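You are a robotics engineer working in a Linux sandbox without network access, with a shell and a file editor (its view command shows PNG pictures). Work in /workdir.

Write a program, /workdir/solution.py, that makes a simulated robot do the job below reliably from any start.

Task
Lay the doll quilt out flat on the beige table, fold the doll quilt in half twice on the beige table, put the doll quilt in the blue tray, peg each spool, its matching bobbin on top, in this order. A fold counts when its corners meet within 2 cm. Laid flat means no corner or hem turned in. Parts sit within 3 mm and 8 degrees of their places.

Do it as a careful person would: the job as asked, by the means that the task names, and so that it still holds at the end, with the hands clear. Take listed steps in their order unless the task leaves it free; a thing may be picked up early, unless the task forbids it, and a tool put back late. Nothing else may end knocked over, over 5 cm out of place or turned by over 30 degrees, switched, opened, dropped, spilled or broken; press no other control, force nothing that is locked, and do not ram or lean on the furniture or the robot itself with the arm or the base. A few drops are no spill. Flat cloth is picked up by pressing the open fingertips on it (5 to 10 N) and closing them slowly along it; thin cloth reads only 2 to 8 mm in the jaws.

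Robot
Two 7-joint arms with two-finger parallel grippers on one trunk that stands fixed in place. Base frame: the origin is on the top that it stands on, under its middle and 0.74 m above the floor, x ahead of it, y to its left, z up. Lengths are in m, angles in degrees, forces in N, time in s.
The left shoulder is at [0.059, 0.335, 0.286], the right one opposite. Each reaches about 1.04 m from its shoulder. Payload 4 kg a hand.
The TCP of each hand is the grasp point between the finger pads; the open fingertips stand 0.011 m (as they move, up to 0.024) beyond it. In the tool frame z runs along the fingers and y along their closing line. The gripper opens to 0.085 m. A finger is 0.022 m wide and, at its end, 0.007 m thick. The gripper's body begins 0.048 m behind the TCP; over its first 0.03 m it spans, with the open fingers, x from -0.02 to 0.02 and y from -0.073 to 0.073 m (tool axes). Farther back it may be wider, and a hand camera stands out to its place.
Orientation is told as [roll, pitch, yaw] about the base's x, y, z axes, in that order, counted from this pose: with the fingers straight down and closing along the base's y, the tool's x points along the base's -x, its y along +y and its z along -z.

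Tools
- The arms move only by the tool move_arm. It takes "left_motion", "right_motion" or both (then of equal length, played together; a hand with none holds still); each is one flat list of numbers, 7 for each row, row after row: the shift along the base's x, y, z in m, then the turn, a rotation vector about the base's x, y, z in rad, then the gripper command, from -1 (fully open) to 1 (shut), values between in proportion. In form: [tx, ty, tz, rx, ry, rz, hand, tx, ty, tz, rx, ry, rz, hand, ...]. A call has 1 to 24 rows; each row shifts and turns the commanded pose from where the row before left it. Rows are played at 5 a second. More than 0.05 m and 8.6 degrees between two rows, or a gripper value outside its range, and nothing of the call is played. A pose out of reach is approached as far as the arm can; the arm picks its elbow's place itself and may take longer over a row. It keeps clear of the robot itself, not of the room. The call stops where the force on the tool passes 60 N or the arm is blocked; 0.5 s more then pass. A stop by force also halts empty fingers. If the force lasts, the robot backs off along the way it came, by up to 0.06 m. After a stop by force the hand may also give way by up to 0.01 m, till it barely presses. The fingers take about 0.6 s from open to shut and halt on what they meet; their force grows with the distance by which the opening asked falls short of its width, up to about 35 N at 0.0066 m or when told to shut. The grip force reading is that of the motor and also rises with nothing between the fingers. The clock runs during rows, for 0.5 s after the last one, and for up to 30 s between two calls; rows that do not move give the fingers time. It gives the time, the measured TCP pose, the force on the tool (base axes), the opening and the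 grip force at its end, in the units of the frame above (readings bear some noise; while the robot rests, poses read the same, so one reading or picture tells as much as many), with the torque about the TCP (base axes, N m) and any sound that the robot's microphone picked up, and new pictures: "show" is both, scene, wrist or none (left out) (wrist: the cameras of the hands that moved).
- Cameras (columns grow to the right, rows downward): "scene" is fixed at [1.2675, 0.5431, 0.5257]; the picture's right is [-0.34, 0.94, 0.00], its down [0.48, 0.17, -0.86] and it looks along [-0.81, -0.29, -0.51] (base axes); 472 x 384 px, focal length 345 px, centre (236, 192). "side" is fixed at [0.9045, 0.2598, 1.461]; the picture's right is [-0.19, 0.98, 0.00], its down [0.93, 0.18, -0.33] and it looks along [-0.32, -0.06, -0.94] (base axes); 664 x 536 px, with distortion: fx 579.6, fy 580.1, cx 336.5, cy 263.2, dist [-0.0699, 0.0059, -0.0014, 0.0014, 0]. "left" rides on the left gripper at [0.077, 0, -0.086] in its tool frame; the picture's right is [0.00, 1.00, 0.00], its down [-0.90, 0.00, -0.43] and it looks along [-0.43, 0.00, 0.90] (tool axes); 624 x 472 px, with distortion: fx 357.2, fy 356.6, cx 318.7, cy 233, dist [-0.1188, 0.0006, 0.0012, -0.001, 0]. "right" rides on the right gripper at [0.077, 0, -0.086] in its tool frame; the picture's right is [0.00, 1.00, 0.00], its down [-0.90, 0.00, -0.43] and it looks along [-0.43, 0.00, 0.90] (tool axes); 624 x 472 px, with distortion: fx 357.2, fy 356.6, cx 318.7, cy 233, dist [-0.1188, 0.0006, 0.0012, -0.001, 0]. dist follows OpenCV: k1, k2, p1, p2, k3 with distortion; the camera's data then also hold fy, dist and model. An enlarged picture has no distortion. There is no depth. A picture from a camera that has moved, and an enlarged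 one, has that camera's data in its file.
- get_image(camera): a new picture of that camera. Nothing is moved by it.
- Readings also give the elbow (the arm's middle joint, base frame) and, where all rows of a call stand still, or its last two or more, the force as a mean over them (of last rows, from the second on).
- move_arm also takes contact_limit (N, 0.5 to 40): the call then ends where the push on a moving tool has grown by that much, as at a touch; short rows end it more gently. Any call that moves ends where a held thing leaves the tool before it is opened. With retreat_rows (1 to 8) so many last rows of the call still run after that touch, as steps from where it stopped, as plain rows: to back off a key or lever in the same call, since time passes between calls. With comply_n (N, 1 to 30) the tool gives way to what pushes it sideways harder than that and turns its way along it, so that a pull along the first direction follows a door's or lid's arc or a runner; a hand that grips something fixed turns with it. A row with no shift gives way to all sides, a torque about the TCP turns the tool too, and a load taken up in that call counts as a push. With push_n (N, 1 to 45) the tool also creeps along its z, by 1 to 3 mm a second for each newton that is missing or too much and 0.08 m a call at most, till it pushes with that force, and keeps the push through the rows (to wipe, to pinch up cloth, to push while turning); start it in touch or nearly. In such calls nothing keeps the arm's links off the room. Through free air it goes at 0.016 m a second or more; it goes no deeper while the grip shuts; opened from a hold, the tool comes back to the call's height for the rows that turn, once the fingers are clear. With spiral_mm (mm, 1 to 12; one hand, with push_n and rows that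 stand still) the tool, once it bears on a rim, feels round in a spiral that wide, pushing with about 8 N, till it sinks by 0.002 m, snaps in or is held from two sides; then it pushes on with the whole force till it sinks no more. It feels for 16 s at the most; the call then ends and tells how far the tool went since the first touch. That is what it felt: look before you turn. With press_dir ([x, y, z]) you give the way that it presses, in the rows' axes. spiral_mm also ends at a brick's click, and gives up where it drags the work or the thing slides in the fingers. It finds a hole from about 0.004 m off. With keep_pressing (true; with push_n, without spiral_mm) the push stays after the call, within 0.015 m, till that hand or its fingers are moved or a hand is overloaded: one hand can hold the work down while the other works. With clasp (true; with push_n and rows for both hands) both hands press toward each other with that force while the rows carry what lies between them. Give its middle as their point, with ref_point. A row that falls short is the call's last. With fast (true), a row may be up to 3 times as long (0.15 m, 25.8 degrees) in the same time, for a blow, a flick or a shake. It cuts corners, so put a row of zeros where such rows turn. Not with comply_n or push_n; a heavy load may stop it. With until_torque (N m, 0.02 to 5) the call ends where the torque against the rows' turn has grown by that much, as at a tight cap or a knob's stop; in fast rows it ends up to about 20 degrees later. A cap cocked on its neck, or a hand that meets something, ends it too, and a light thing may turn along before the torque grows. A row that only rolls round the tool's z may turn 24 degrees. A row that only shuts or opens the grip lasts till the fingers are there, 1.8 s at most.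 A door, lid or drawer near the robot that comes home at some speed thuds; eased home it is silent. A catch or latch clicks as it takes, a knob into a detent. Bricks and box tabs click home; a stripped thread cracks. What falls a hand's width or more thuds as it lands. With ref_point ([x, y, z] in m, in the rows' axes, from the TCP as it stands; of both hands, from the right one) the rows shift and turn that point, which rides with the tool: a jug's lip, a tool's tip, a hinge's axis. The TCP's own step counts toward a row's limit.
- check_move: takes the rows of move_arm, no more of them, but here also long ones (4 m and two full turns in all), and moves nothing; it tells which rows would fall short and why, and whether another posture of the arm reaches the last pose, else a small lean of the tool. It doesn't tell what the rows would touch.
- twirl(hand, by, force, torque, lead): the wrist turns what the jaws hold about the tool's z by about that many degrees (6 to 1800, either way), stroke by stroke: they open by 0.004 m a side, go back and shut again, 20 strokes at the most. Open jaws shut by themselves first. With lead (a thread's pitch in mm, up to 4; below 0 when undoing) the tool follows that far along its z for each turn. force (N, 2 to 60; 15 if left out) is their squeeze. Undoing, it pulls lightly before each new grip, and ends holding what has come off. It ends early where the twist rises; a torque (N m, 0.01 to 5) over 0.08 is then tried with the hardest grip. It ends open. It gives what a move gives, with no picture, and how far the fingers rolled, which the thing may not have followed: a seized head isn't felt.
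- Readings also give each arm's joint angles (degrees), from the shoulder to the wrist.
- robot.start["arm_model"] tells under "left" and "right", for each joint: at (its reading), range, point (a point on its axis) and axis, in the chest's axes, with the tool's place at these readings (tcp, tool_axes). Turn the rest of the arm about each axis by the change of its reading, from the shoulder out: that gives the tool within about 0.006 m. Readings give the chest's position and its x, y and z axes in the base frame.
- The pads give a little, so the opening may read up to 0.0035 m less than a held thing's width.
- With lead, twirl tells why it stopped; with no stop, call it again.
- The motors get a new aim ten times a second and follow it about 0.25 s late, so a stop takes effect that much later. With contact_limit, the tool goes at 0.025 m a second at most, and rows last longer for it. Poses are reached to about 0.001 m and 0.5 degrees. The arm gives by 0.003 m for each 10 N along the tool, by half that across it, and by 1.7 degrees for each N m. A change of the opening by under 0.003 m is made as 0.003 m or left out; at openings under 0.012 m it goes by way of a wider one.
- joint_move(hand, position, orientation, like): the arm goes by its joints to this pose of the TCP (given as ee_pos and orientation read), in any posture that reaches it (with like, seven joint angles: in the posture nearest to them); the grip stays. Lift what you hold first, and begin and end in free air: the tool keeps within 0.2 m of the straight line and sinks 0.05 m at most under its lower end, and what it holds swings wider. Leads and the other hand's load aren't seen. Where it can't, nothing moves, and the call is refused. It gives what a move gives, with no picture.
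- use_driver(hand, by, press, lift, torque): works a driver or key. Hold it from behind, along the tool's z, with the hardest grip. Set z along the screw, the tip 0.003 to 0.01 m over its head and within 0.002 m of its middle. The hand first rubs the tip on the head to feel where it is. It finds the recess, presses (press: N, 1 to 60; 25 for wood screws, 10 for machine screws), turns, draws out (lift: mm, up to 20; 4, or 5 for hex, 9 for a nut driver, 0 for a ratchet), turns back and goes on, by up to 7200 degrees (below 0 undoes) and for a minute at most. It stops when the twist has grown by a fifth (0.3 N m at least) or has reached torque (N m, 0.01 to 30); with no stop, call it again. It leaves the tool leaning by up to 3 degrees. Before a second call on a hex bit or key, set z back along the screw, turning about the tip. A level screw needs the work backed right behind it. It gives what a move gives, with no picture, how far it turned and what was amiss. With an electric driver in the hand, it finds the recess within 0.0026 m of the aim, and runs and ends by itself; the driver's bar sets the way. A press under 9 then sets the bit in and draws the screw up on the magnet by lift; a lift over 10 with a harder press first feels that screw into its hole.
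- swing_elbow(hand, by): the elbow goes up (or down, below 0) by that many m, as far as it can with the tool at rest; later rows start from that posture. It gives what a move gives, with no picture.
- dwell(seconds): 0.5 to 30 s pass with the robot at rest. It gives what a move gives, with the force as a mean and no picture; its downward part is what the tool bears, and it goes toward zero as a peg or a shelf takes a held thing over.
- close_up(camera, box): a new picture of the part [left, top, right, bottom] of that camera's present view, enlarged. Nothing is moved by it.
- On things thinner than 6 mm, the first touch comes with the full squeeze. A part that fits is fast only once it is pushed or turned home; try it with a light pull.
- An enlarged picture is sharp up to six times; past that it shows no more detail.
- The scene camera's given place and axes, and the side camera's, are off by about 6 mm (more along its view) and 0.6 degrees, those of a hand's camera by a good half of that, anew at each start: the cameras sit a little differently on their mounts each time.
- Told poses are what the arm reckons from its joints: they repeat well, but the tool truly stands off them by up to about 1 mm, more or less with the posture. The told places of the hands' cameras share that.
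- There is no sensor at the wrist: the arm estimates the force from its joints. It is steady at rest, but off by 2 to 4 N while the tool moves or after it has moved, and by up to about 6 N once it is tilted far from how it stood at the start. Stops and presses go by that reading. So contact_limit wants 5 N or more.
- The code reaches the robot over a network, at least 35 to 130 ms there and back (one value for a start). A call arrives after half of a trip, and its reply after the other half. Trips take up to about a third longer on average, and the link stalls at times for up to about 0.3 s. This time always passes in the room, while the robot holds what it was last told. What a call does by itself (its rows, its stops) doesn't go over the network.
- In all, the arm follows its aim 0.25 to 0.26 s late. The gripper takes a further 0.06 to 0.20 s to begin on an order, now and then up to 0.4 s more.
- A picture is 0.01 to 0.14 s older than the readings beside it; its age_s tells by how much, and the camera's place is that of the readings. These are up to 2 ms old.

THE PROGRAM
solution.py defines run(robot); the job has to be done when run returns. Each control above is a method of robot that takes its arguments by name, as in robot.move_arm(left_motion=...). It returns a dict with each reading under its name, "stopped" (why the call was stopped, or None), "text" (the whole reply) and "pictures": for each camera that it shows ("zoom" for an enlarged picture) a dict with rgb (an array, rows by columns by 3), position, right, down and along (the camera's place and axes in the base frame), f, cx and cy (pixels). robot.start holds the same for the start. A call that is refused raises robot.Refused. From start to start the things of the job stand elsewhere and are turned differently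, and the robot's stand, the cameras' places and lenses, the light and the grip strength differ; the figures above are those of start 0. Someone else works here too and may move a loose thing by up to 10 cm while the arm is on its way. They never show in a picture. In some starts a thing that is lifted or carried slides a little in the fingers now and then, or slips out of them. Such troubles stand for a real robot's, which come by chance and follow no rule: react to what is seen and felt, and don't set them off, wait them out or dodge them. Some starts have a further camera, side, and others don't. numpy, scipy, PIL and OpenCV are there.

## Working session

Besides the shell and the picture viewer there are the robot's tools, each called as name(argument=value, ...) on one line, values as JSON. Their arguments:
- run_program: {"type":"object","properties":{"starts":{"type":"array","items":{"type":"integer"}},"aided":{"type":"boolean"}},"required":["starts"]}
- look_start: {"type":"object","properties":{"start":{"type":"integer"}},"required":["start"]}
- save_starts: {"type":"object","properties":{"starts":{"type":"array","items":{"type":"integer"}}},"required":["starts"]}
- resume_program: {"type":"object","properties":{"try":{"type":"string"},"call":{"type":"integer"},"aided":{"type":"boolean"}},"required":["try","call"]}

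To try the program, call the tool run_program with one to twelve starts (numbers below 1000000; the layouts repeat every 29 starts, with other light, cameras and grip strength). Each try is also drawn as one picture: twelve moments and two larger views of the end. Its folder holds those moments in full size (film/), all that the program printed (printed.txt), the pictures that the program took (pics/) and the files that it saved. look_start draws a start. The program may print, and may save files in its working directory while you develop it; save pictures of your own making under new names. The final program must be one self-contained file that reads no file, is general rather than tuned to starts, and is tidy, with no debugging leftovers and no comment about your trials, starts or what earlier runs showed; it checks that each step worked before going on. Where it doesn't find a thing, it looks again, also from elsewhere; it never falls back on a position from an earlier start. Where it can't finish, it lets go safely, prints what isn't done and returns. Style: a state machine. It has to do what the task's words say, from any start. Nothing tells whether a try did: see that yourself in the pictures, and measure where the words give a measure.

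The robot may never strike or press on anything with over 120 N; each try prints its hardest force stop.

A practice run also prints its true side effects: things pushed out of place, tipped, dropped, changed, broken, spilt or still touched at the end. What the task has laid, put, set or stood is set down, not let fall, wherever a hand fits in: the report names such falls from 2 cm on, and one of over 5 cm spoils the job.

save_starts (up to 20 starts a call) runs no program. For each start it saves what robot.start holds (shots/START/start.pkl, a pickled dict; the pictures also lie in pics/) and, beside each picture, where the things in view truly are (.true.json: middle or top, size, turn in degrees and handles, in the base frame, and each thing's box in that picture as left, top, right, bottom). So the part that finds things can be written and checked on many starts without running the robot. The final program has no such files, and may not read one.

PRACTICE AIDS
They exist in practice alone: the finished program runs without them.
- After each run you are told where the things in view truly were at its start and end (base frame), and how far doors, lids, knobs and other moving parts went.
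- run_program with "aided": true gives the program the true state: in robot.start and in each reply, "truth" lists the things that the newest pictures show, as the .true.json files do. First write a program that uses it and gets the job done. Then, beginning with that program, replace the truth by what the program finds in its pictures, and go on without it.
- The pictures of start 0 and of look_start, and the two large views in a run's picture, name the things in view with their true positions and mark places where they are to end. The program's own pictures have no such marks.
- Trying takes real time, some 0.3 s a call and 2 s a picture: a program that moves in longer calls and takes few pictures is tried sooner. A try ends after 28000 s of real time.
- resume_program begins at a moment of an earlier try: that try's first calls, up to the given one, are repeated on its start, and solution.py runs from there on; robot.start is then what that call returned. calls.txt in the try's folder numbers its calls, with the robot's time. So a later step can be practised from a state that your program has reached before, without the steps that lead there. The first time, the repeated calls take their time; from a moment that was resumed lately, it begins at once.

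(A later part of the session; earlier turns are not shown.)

View /workdir/view/a.png

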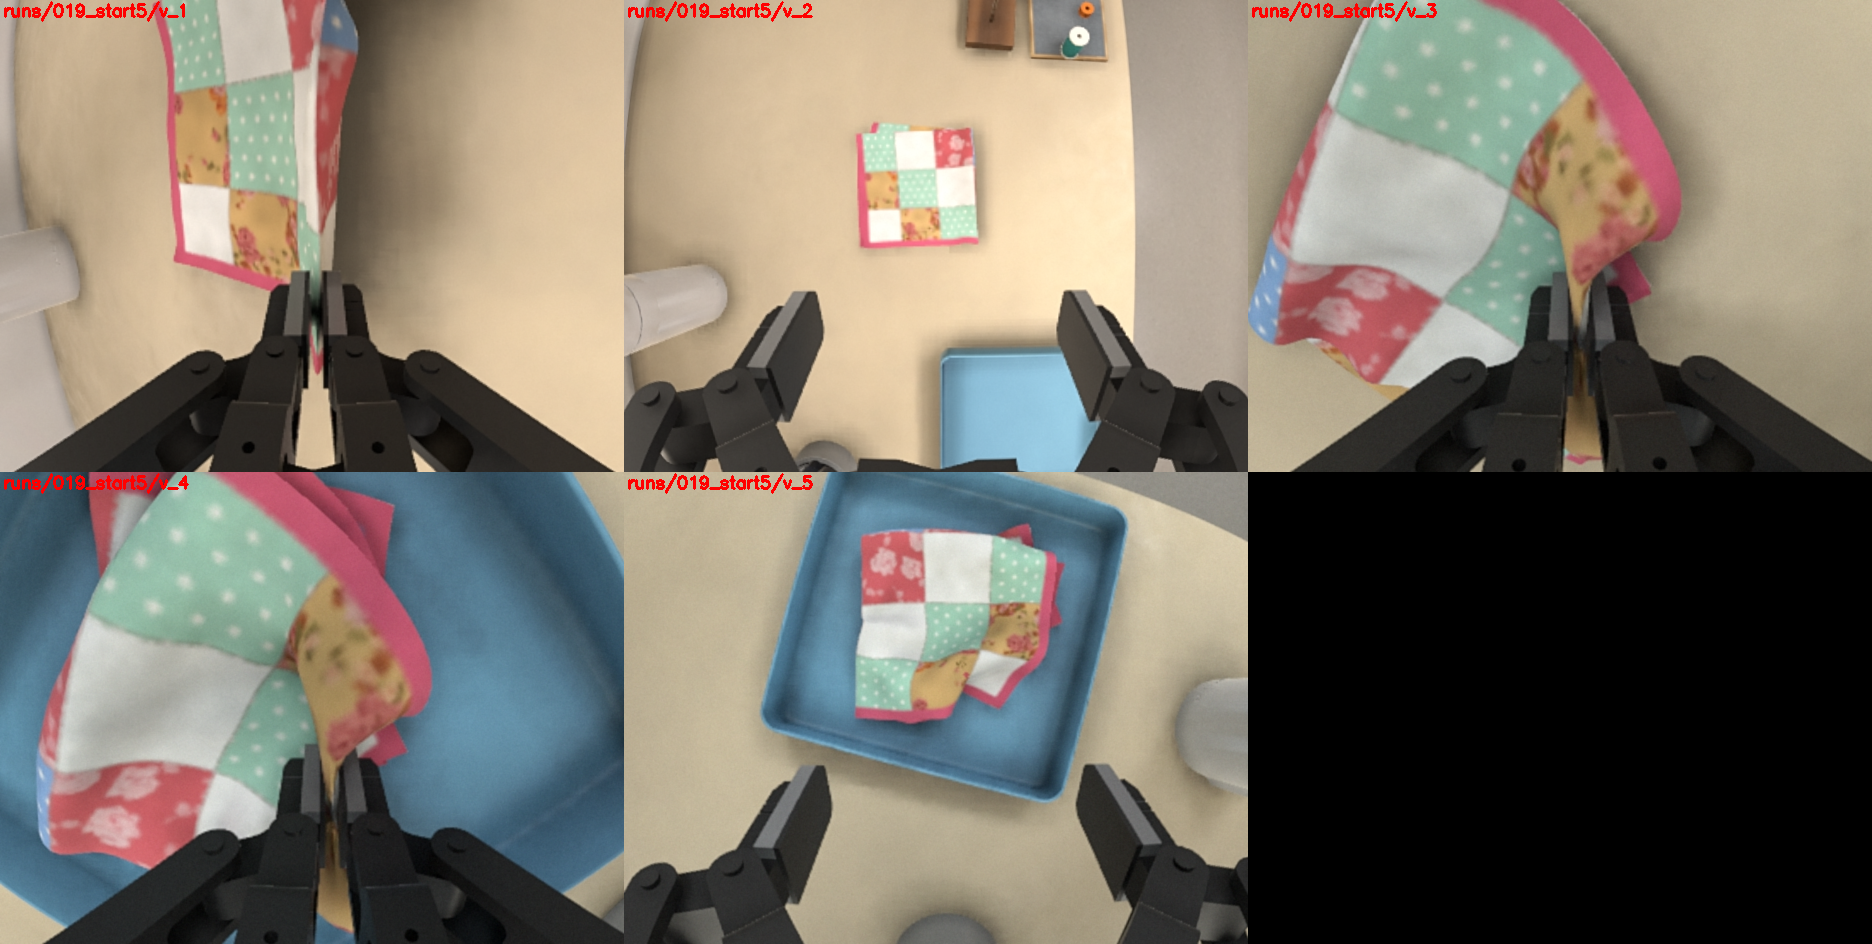

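```bash
cd /workdir; ls; ls dev runs; cat dev/lib0.py dev/lib1.py
```

```text
dev
pics
runs
shots
solution.py
start0
view
dev:
e1.py
e10.py
e11.py
e12.py
e2.py
e3.py
e4.py
e5.py
e6.py
e7.py
e8.py
e9.py
lib0.py
lib1.py
map.py
mont.py
summ.py
summ2.py

runs:
003_start0
004_start1
004_start14
004_start18
004_start4
005_start1
005_start14
005_start18
005_start2
005_start23
005_start25
005_start3
005_start4
005_start5
005_start6
005_start8
005_start9
006_start1
006_start25
006_start3
006_start4
006_start5
006_start8
007_start5
008_start5
009_start5
010_start5
011_start5
012_start5
013_start5
014_start5
015_start5
016_start5
017_start5
018_start5
019_start5
import numpy as np, cv2, time, pickle
from scipy.spatial.transform import Rotation as Rot
DOWN=np.diag([-1.,1.,-1.])
def orient(yaw,lean=0.,roll=0.):
    # lean>0: fingers tip toward the camera's side, so the camera comes over the tips
    return Rot.from_euler('z',yaw,degrees=True).as_matrix()@Rot.from_euler('yx',[lean,roll],degrees=True).as_matrix()@DOWN
def gcmd(w): return float(np.clip(1-2*w/0.085,-1,1))
BASE={'left':np.array([0.06,0.33]),'right':np.array([0.06,-0.33])}
LOG=open('log.txt','w')
def log(*a): print(*a,file=LOG,flush=True)
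class Bot:
    def __init__(s,robot):
        s.r=robot; s.last=robot.start; s.grip={h:(-1. if robot.start[h+'_finger_gap']>0.08 else 1. if robot.start[h+'_finger_gap']<0.012 else gcmd(robot.start[h+'_finger_gap'])) for h in('left','right')}; s.t0=time.time(); s.n=0
    def pos(s,h): return np.array(s.last[h+'_ee_pos'])
    def rot(s,h): return Rot.from_euler('xyz',s.last[h+'_orientation'],degrees=True).as_matrix()@DOWN
    def rep(s,tag,hs=('left','right')):
        l=s.last
        log(f"[{tag}] t={l['time_s']:.1f} real={time.time()-s.t0:.0f} stop={str(l['stopped'])[:70]}")
        for h in hs: log('    ',h,l[h+'_ee_pos'],l[h+'_orientation'],'F',l[h+'_ft_force'],'gap',l[h+'_finger_gap'],l[h+'_finger_force'],l[h+'_joint angles'])
        for t in l.get('truth') or []:
            if isinstance(t,dict) and t['name']=='doll quilt': log('     Q',t.get('own_corners'),t.get('lies_open'),t.get('top_z'))
    def raw(s,rows,**k):
        n=len(next(iter(rows.values())))
        for i in range(0,n,24):
            s.last=s.r.move_arm(**{h+'_motion':[float(x) for x in np.array(r[i:i+24]).ravel()] for h,r in rows.items()},**k)
            for h,r in rows.items(): s.grip[h]=float(r[i:i+24][-1][6])
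            if s.last['stopped']: break
        return s.last
    def path(s,ways,step=0.04,**k):
        # ways: {hand:[(pos,R or None,grip or None[,turn]),...]}
        cur={h:(s.pos(h),s.rot(h),s.grip[h]) for h in ways}; rows={h:[] for h in ways}
        for i in range(len(next(iter(ways.values())))):
            seg={};n=1
            for h in ways:
                w=ways[h][i];p0,R0,g0=cur[h]
                p=p0 if w[0] is None else np.array(w[0],float);R=R0 if w[1] is None else w[1];g=g0 if w[2] is None else w[2]
                rv=Rot.from_matrix(R@R0.T).as_rotvec()
                n=max(n,int(np.ceil(np.linalg.norm(p-p0)/step-1e-6)),int(np.ceil(np.linalg.norm(rv)/np.radians(8.4))))
                seg[h]=(p-p0,rv,g);cur[h]=(p,R,g)
            for h in ways:
                d,rv,g=seg[h]
                rows[h]+=[[*(d/n),*(rv/n),g]]*n
        return s.raw(rows,**k)
    def go(s,h,p=None,R=None,g=None,step=0.04,**k): return s.path({h:[(p,R,g)]},step,**k)
    def yaw(s,h):
        y=s.rot(h)[:,1]; return np.degrees(np.arctan2(-y[0],y[1]))
    def fly(s,h,p,yaw,lean=0,g=None):
        p0=s.pos(h);p=np.array(p,float);y0=s.yaw(h)
        az=lambda q:np.degrees(np.arctan2(*(q[:2]-BASE[h])[::-1]))
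        sg=-1 if h=='left' else 1
        j7=s.last[h+'_joint angles'][6]
        d=(yaw-y0+180)%360-180
        d=min((d,d+360,d-360),key=lambda d:abs(j7+sg*(d-(az(p)-az(p0)))))
        z=s.rot(h)[:,2]; l0=np.degrees(np.arcsin(-(z[0]*np.cos(np.radians(y0))+z[1]*np.sin(np.radians(y0)))))
        n=int(max(np.linalg.norm(p-p0)/0.048,np.hypot(d,lean-l0)/8.2))+1
        return s.path({h:[(p0+(p-p0)*t,orient(y0+d*t,l0+(lean-l0)*t),g) for t in np.linspace(0,1,n+1)[1:]]},0.05)
    def pic(s,cam,box=None,tag=None):
        r=s.r.get_image(camera=cam) if box is None else s.r.close_up(camera=cam,box=box)
        s.last=r if 'left_ee_pos' in r else s.last
        if tag:
            p=r['pictures']['zoom' if box else cam]; cv2.imwrite(f'v_{tag}.png',p['rgb'][...,::-1]); pickle.dump((p,r.get('truth'),{k:v for k,v in s.last.items() if k not in('pictures','text')}),open(f'v_{tag}.pkl','wb'))
        return r
def truth(r,name):
    T=r.get('truth')
    if isinstance(T,dict): T=T.get('things')
    for t in T or []:
        if t['name']==name: return t
IDS={(0.4548, 0.5577, 0.2797): 0, (0.4599, 0.618, 0.3071): 1, (0.4303, 0.5805, 0.3442): 2, (0.4497, 0.5043, 0.3022): 3, (0.4461, 0.4802, 0.3335): 4, (0.5015, 0.5656, 0.2689): 5, (0.4216, 0.4398, 0.2623): 6, (0.386, 0.4956, 0.3276): 7, (0.4432, 0.5073, 0.3465): 8, (0.3969, 0.4578, 0.3099): 9, (0.4316, 0.6051, 0.2877): 10, (0.3569, 0.5156, 0.354): 11, (0.3632, 0.5564, 0.3558): 12, (0.4021, 0.487, 0.2978): 13, (0.4739, 0.5787, 0.2799): 14, (0.4178, 0.4671, 0.3539): 15, (0.4455, 0.6061, 0.2631): 16, (0.4716, 0.5288, 0.2488): 17, (0.4661, 0.5905, 0.2528): 18, (0.4838, 0.5521, 0.3075): 19, (0.4976, 0.5326, 0.2793): 20, (0.3921, 0.4519, 0.351): 21, (0.4062, 0.5198, 0.3236): 22, (0.4607, 0.5301, 0.293): 23, (0.4315, 0.4691, 0.3479): 24, (0.4086,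 0.4493, 0.2733): 25, (0.3676, 0.5165, 0.3422): 26, (0.3503, 0.5204, 0.3448): 27, (0.4158, 0.4696, 0.2796): 28, (0.4948, 0.5153, 0.2771): 29, (0.4484, 0.4867, 0.3361): 30, (0.4388, 0.4713, 0.2825): 31}
def start_id(robot): return IDS.get(tuple(robot.start['left_ee_pos']),-1)
SHOULDER={'left':np.array([0.06,0.33,0.286]),'right':np.array([0.06,-0.33,0.286])}
def unit(v): v=np.asarray(v,float); return v/max(np.linalg.norm(v),1e-9)
def ang(v): return float(np.degrees(np.arctan2(v[1],v[0])))
def dirn(a): return np.array([np.cos(np.radians(a)),np.sin(np.radians(a))])
def wrap(a): return (a+180)%360-180
def at(p,z): return np.array([p[0],p[1],z])
def az(h,p): return ang(np.asarray(p)[:2]-SHOULDER[h][:2])
def needed_lean(h,p):
    r=np.linalg.norm(p[:2]-SHOULDER[h][:2])
    for lean in np.arange(0,75,1.):
        wr,wz=r-0.309*np.sin(np.radians(lean)),p[2]+0.309*np.cos(np.radians(lean))-0.286
        d=np.hypot(wr,wz)
        if d>0.705: continue
        fore=np.degrees(np.arctan2(wz,wr)-np.arccos(np.clip((d*d+0.314**2-0.421**2)/(2*d*0.314),-1,1)))
        if 90+fore-lean<104: return lean
    return 75.
def pose_rot(yaw,tilt):
    # tilt: 2-vector, degrees, way the fingers point off vertical
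    return Rot.from_rotvec(np.radians([tilt[1],-tilt[0],0])).as_matrix()@orient(yaw)
class Bot2(Bot):
    def state(s,h):
        R=s.rot(h);z=R[:,2];p=s.pos(h)
        tilt=unit(z[:2])*np.degrees(np.arccos(np.clip(-z[2],-1,1)))
        y=(Rot.from_rotvec(np.radians([tilt[1],-tilt[0],0])).as_matrix().T@R)[:,1]
        yaw=ang([y[1],-y[0]]); guess=az(h,p)+180+s.last[h+'_joint angles'][6]*(-1 if h=='left' else 1)
        return np.array([*p,guess+wrap(yaw-guess),*tilt])
    def move(s,ways,step=0.045,**k):
        # ways: {hand:[dict(p,yaw,tilt,gap)]}
        cur={h:s.state(h) for h in ways}; rows={h:[] for h in ways}; grip={h:s.grip[h] for h in ways}; Rc={h:s.rot(h) for h in ways}
        for i in range(len(next(iter(ways.values())))):
            goal={};n=1
            for h in ways:
                w=ways[h][i];p=np.array(w.get('p',cur[h][:3]),float);mid=az(h,p)+180
                yaw=mid+wrap(w['yaw']-mid) if 'yaw' in w else cur[h][3]
                tilt=w['tilt'] if 'tilt' in w else needed_lean(h,p)*dirn(az(h,p))
                goal[h]=np.array([*p,yaw,*tilt]);d=goal[h]-cur[h]
                if 'gap' in w: grip[h]=gcmd(w['gap'])
                n=max(n,int(np.ceil(np.linalg.norm(d[:3])/step-1e-6)),int(np.ceil(np.hypot(d[3],np.linalg.norm(d[4:]))*1.08/8.4)))
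            for h in ways:
                for t in np.linspace(0,1,n+1)[1:]:
                    q=cur[h]+(goal[h]-cur[h])*t;R=pose_rot(q[3],q[4:]);rv=Rot.from_matrix(R@Rc[h].T).as_rotvec();Rc[h]=R
                    rows[h].append([*((goal[h]-cur[h])[:3]/n),*rv,grip[h]])
                cur[h]=goal[h]
        return s.raw(rows,**k)
    def mv(s,h,*ws,**k): return s.move({h:list(ws)},**k)
    def Q(s):
        q=truth(s.last,'doll quilt')
        for c in('scene','side'):
            if q is None: q=truth(s.r.get_image(camera=c),'doll quilt')
        return np.array(q['own_corners']),np.array(q['centre'])
def easy_yaw(h,p,yaw):
    mid=az(h,p)+180
    return yaw if abs(wrap(yaw-mid))<=90 else yaw+180
def pinch(b,h,g,yaw,w=0.06,n=5,shift=(0,0),f=7):
    b.mv(h,dict(p=at(g,0.07),yaw=yaw,gap=w),dict(p=at(g,0.033)))
    b.mv(h,dict(p=at(g,0.005)),step=0.005,contact_limit=6); b.rep('touch',[h])
    b.raw({h:[[shift[0]/(n-1),shift[1]/(n-1),0,0,0,0,x] for x in np.linspace(b.grip[h],1,n)[1:]]+[[0,0,0,0,0,0,1]]},push_n=f); b.rep('closed',[h])
def look(b,h,c,yaw,tag,z=0.3):
    d=dirn(yaw)
    b.mv(h,dict(p=at(c+d*0.10,z),yaw=yaw,tilt=-25*d,gap=0.085)); b.pic(h,tag=tag)
def pair(b,W,step=0.035,**k):
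    b.move({'left':[w[0] for w in W],'right':[w[1] for w in W]},step=step,**k)
def release(b,hs,gap=0.06,z=0.12):
    b.move({h:[dict(gap=gap),dict(),dict(),dict(),dict(p=at(b.pos(h),z))] for h in hs}); b.rep('released')
HS=('left','right')
def spread(b,hs,out,w=0.06,f=5,n=4,extra=0.0):
    b.move({h:[dict(p=at(b.pos(h),0.015))] for h in hs},step=0.005,contact_limit=5)
    b.raw({h:[[*(out[h]*(w/2+extra)/n),0,0,0,0,x] for x in np.linspace(1,gcmd(w),n+1)[1:]] for h in hs},push_n=f); b.rep('spread')
    b.move({h:[dict(p=at(b.pos(h),0.12))] for h in hs})
def pinch2(b,G,Y,shift,w=0.05,n=4,f=7):
    b.move({h:[dict(p=at(G[h],0.10),yaw=Y[h],gap=w),dict(p=at(G[h],0.031))] for h in G})
    b.move({h:[dict(p=at(G[h],0.005))] for h in G},step=0.005,contact_limit=6); b.rep('touch')
    b.raw({h:[[*(shift[h]/n),0,0,0,0,x] for x in np.linspace(b.grip[h],1,n+1)[1:]]+[[0,0,0,0,0,0,1]] for h in G},push_n=f); b.rep('closed')
```

```bash
cd /workdir; cat dev/e7.py; echo ------; cat dev/e9.py; echo ------; cat dev/e12.py; cat dev/mont.py
```

```text
U,V=dirn(45),dirn(135); M=np.array([0.44,0.18])
def view(b,tag):
    b.mv('left',dict(p=[0.48,0.5,0.25]))
    look(b,'right',M,-135,tag,0.4); b.rep('view '+tag,[])
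    C,c=b.Q(); return C[:,:2],c[:2]
def letgo(b,hs,d):
    b.move({h:[dict(gap=0.05),dict(),dict(),dict(p=at(b.pos(h)[:2]+d*0.0,0.11))] for h in hs}); b.rep('released',hs)
def run(robot):
    b=Bot2(robot)
    S=np.linalg.norm(b.pos('left')-b.pos('right'))
    def both(v,z): m=M+V*v; return dict(p=at(m+U*S/2,z),yaw=-135),dict(p=at(m-U*S/2,z),yaw=-135)
    pair(b,[both(0.16,0.37),both(0.22,0.34),both(0.19,0.29),both(-0.02,0.10),both(-0.11,0.07),both(-0.075,0.033)],0.03); b.rep('flat')
    b.pic('scene',tag='1')
    spread(b,HS,{'left':-V*1.3+U*0.25,'right':-V*1.3-U*0.25},w=0.05,extra=0.02)
    C,c=view(b,'2')
    A,B=(C[0]+C[3])/2,(C[1]+C[2])/2; e=unit(B-A); n=np.array([-e[1],e[0]]); n*=np.sign(n@V)
    G={'left':A+e*0.016,'right':B-e*0.016}
    pinch2(b,G,{h:easy_yaw(h,G[h],ang(n)-90) for h in HS},{h:np.zeros(2) for h in HS})
    pair(b,[tuple(dict(p=at(G[h]+n*v,z)) for h in HS) for v,z in((0.0,0.05),(-0.08,0.20),(-0.10,0.20),(-0.07,0.15),(0.04,0.05),(0.08,0.035))],0.03); b.rep('folded')
    b.pic('scene',tag='3')
    letgo(b,HS,n)
    C,c=view(b,'4')
    A=(C[0]+C[3])/2; B=(C[1]+C[2])/2; e=unit(B-A); n=np.array([-e[1],e[0]]); n*=np.sign(n@(c-A))
    b.mv('right',dict(p=[0.4,-0.2,0.25]))
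    g=(A+B)/2+n*0.082
    pinch2(b,{'left':g},{'left':easy_yaw('left',g,ang(e)-90)},{'left':np.zeros(2)},w=0.06)
    b.mv('left',*[dict(p=at(g-e*v,z)) for v,z in((0.0,0.05),(-0.08,0.21),(-0.10,0.21),(-0.07,0.15),(0.04,0.05),(0.08,0.04))],step=0.03); b.rep('folded',['left'])
    b.pic('scene',tag='5')
    letgo(b,['left'],e)
    C,c=view(b,'6')
------
U,V=dirn(45),dirn(135); M=np.array([0.44,0.18])
def view(b,tag,M=M):
    b.mv('left',dict(p=[0.48,0.5,0.25],yaw=-135))
    look(b,'right',M,-135,tag,0.4); b.rep('view '+tag,[])
    C,c=b.Q(); return C[:,:2],c[:2]
def letgo(b,hs,T=None,gap=0.05):
    k=lambda h: dict(tilt=T[h]) if T else {}
    b.move({h:[dict(gap=gap,**k(h)),k(h),k(h),dict(p=at(b.pos(h)[:2],0.11),**k(h))] for h in hs}); b.rep('released',hs)
def duo(b,G,Y,T,w):
    b.move({h:[dict(p=at(G[h]+T[h]*-0.01,0.2),yaw=Y[h],tilt=T[h],gap=w),dict(p=at(G[h],0.1),tilt=T[h]),dict(p=at(G[h],0.036),tilt=T[h])] for h in HS})
    b.move({h:[dict(p=at(G[h],0.005),tilt=T[h])] for h in G},step=0.005,contact_limit=6); b.rep('touch')
    b.raw({h:[[0,0,0,0,0,0,x] for x in np.linspace(b.grip[h],1,5)[1:]]+[[0,0,0,0,0,0,1]] for h in G},push_n=7); b.rep('closed')
def run(robot):
    b=Bot2(robot)
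    C,c=b.Q(); C=C[:,:2]; c=c[:2]
    A=(C[0]+C[3])/2; B=(C[1]+C[2])/2; e=unit(A-B); n=np.array([-e[1],e[0]]); n*=np.sign(n@(c-A))
    m=(A+B)/2; G={'right':m+n*0.016,'left':m+n*0.146}; T={'left':-n*8,'right':n*8}
    Y={'left':ang(n)+180,'right':ang(n)}
    duo(b,G,Y,T,0.06)
    pair(b,[tuple(dict(p=at(G[h]+e*v,z),tilt=T[h]) for h in HS) for v,z in((0.0,0.05),(0,0.2),(-0.17,0.2),(-0.17,0.18))],0.04); b.rep('hang')
    pair(b,[tuple(dict(p=at(G[h]+e*v,z),tilt=T[h]) for h in HS) for v,z in((-0.10,0.15),(0.02,0.055),(0.05,0.04))],0.03); b.rep('folded')
    letgo(b,HS,T)
    b.move({'left':[dict(p=[0.45,0.42,0.2])],'right':[dict(p=[0.5,0.0,0.2])]})
    C,c=view(b,'1')
    b.mv('right',dict(p=[0.5,0.0,0.2]))
    r=(C[1]+C[2]+C[3])/3+e*0.164
    G={'right':r+n*0.02-e*0.012,'left':r+n*0.145-e*0.012}
    duo(b,G,Y,T,0.05)
    b.pic('left',tag='2'); b.pic('right',tag='3')
    t=np.array([0.269,-0.157]); m=(G['left']+G['right'])/2
    def both(c,z,lean): return tuple(dict(p=at(c+G[h]-m,z),tilt=T[h]-e*lean) for h in HS)
    pair(b,[both(m,0.05,0),both(m-e*0.12,0.23,0),both(t-e*0.095,0.23,25),both(t-e*0.095,0.19,25)],0.04); b.rep('hang')
    pair(b,[both(t-e*0.05,0.155,25),both(t+e*0.045,0.065,20),both(t+e*0.065,0.045,15)],0.03); b.rep('in')
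    b.pic('scene',tag='4')
    letgo(b,HS,{h:T[h]-e*15 for h in HS},0.035)
    b.mv('right',dict(p=[0.5,-0.25,0.25]))
    look(b,'left',t,150,'5',0.2); b.rep('end')
------
U,V=dirn(45),dirn(135); M=np.array([0.44,0.18])
def view(b,tag,M=M):
    b.mv('left',dict(p=[0.48,0.5,0.25],yaw=-135))
    look(b,'right',M,-135,tag,0.4); b.rep('view '+tag,[])
    C,c=b.Q(); return C[:,:2],c[:2]
def letgo(b,hs,T=None,gap=0.05):
    k=lambda h: dict(tilt=T[h]) if T else {}
    b.move({h:[dict(gap=gap,**k(h)),k(h),k(h),dict(p=at(b.pos(h)[:2],0.11),**k(h))] for h in hs}); b.rep('released',hs)
def duo(b,G,Y,T,w):
    b.move({h:[dict(p=at(G[h]+T[h]*-0.01,0.2),yaw=Y[h],tilt=T[h],gap=w),dict(p=at(G[h],0.1),tilt=T[h]),dict(p=at(G[h],0.036),tilt=T[h])] for h in HS})
    b.move({h:[dict(p=at(G[h],0.005),tilt=T[h])] for h in G},step=0.005,contact_limit=6); b.rep('touch')
    b.raw({h:[[0,0,0,0,0,0,x] for x in np.linspace(b.grip[h],1,5)[1:]]+[[0,0,0,0,0,0,1]] for h in G},push_n=7); b.rep('closed')

def uv(b,tag):
    C,c=b.Q(); D=(C-C[2])*1000
    log(tag,'rel c2 (u,v,z):',[(int(d[:2]@U),int(d[:2]@V),int(d[2])) for d in D])

def run(robot):
    b=Bot2(robot)
    C,c=b.Q(); C=C[:,:2]; c=c[:2]
    A=(C[0]+C[3])/2; B=(C[1]+C[2])/2; e=unit(A-B); n=np.array([-e[1],e[0]]); n*=np.sign(n@(c-A))
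    m=(A+B)/2; G={'right':m+n*0.018,'left':m+n*0.146}
    Y={'left':ang(n)+180,'right':ang(n)+180}
    T={'left':-n*8,'right':n*10}
    b.move({h:[dict(p=at(G[h]+T[h]*-0.01,0.15),yaw=Y[h],tilt=T[h],gap=0.06)] for h in HS})
    duo(b,G,Y,T,0.06); uv(b,'closed')
    m=(G['left']+G['right'])/2; a0=ang(n)
    def P(c,z,a=45,lean=0):
        n=dirn(a); f=dirn(a-90)
        return dict(p=at(c+n*0.064,z),yaw=a+180,tilt=-n*8-f*lean),dict(p=at(c-n*0.064,z),yaw=a+180,tilt=n*10-f*lean)
    pair(b,[P(m,0.05,a0),P(m,0.22,a0),P(M+V*0.03,0.22,105),P(M+V*0.09,0.22,75),P(M+V*0.14,0.22,45)],0.04); uv(b,'hang'); b.rep('hang')
    pair(b,[P(M+V*0.14,0.19,45,35),P(M+V*0.09,0.15,45,35),P(M+V*0.0,0.065,45,35),P(M-V*0.03,0.055,45,35)],0.03); uv(b,'drag'); b.pic('right',tag='1'); b.rep('x')
    pair(b,[P(M-V*0.04,0.04,45,35)],0.03); uv(b,'low')
    T={h:P(M,0,45,35)[i]['tilt'] for i,h in enumerate(HS)}
    b.move({h:[dict(gap=0.03,tilt=T[h]),dict(tilt=T[h]),dict(tilt=T[h]),dict(p=at(b.pos(h)[:2]-V*0.05,0.07),tilt=T[h]),dict(p=at(b.pos(h)[:2]-V*0.06,0.15),tilt=T[h])] for h in HS}); uv(b,'released')
    b.move({'left':[dict(p=[0.55,0.35,0.2])],'right':[dict(p=[0.4,0.0,0.2])]})
    C,c=view(b,'2')
    b.mv('right',dict(p=[0.5,-0.3,0.25]))
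    k=C.mean(0); d=unit(c-k); g=k+d*0.06
    pinch2(b,{'left':g},{'left':easy_yaw('left',g,ang(d)-90)},{'left':d*0.0},w=0.08); uv(b,'pinched'); b.pic('left',tag='3')
    t=np.array([0.269,-0.157]); y=b.state('left')[3]
    o=min((dirn(a) for a in(0,90,180,270)),key=lambda o:o@d); y2=y+wrap(ang(o)-ang(-d)); log('turn',y,y2)
    b.mv('left',dict(p=at(g,0.05)),dict(p=at(g+d*0.05,0.26)),dict(p=at(t-o*0.10,0.26),yaw=y2),dict(p=at(t-o*0.10,0.20)),dict(p=at(t-o*0.05,0.14)),dict(p=at(t+o*0.04,0.07)),dict(p=at(t+o*0.025,0.042)),step=0.03); b.rep('in',['left']); uv(b,'in')
    b.pic('left',tag='4')
    spread(b,['left'],{'left':o},w=0.07); uv(b,'tray')
    look(b,'left',t,150,'5',0.2); b.rep('end')
import sys,cv2,numpy as np
def mont(ims,cols,w,h,labels=None):
    rows=(len(ims)+cols-1)//cols
    M=np.zeros((rows*h,cols*w,3),np.uint8)
    for i,im in enumerate(ims):
        s=min(w/im.shape[1],h/im.shape[0])
        im=cv2.resize(im,None,fx=s,fy=s,interpolation=cv2.INTER_AREA if s<1 else cv2.INTER_CUBIC)[:h,:w].copy()
        if labels: cv2.putText(im,str(labels[i]),(3,16),0,0.55,(0,0,255),2)
        M[(i//cols)*h:(i//cols)*h+im.shape[0],(i%cols)*w:(i%cols)*w+im.shape[1]]=im
    return M
if __name__=='__main__':
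    out,cols,w,h=sys.argv[1],int(sys.argv[2]),int(sys.argv[3]),int(sys.argv[4])
    import os
    if os.path.exists(out): os.remove(out)
    fs=[f for f in sys.argv[5:] if os.path.exists(f)]
    cv2.imwrite(out,mont([cv2.imread(f) for f in fs],cols,w,h,[f.replace('shots/','').replace('/pics/',' ').replace('.png','')[-24:] for f in fs]))
```

```bash
cd /workdir; python3 dev/mont.py view/a.png 2 664 536 start0/pics/000_scene.png start0/pics/000_side.png start0/pics/000_left.png start0/pics/000_right.png; cat shots/0/pics/*scene*.true.json | head -c 3500; ls shots/0/pics
```

```text
{"time_s": 0.0, "things": [{"name": "doll quilt", "centre": [0.53, 0.477, 0.019], "corners": [[0.568, 0.377, 0.004], [0.616, 0.482, 0.009], [0.497, 0.623, 0.001], [0.403, 0.528, 0.021]], "top_z": 0.066, "own_corners": [[0.569, 0.499, 0.003], [0.582, 0.421, 0.001], [0.423, 0.541, 0.001], [0.497, 0.623, 0.001]], "lies_open": 0.26, "box": [266, 193, 367, 241]}, {"name": "beige table", "top": [0.172, 0.082, 0.0], "size": [1.42, 0.8], "yaw": 45.0}, {"name": "basket", "top": [0.26, -0.167, 0.004], "size": [0.239, 0.239], "yaw": 35.0}, {"name": "peg stand", "centre": [0.693, 0.369, 0.042], "size": [0.14, 0.07, 0.083], "yaw": 70.0, "tilt": 0, "foot_top_z": [0.0, 0.083], "box": [215, 218, 283, 275]}, {"name": "teal quilting spool", "centre": [0.627, 0.167, 0.022], "size": [0.028, 0.027, 0.044], "yaw": -77.0, "tilt": 0, "foot_top_z": [0.0, 0.044], "box": [175, 203, 188, 224]}, {"name": "teal bobbin", "centre": [0.885, 0.338, 0.006], "size": [0.02, 0.019, 0.012], "yaw": -5.0, "tilt": 0, "foot_top_z": [0.0, 0.012], "box": [194, 306, 206, 320]}, {"name": "orange quilting spool", "centre": [0.774, 0.284, 0.03], "size": [0.028, 0.027, 0.044], "yaw": 47.0, "tilt": 0, "foot_top_z": [0.008, 0.052], "box": [191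, 246, 206, 270]}, {"name": "orange bobbin", "centre": [0.785, 0.217, 0.014], "size": [0.02, 0.019, 0.012], "yaw": 47.0, "tilt": 0, "foot_top_z": [0.008, 0.02], "box": [163, 255, 173, 265]}, {"name": "blue tray", "centre": [0.26, -0.167, 0.02], "size": [0.245, 0.245, 0.04], "yaw": 35.0, "tilt": 0, "foot_top_z": [0.0, 0.04], "box": [110, 125, 184, 166]}]}000_left.json
000_left.png
000_left.true.json
000_right.json
000_right.png
000_right.true.json
000_scene.json
000_scene.png
000_scene.true.json
000_side.json
000_side.png
000_side.true.json
```

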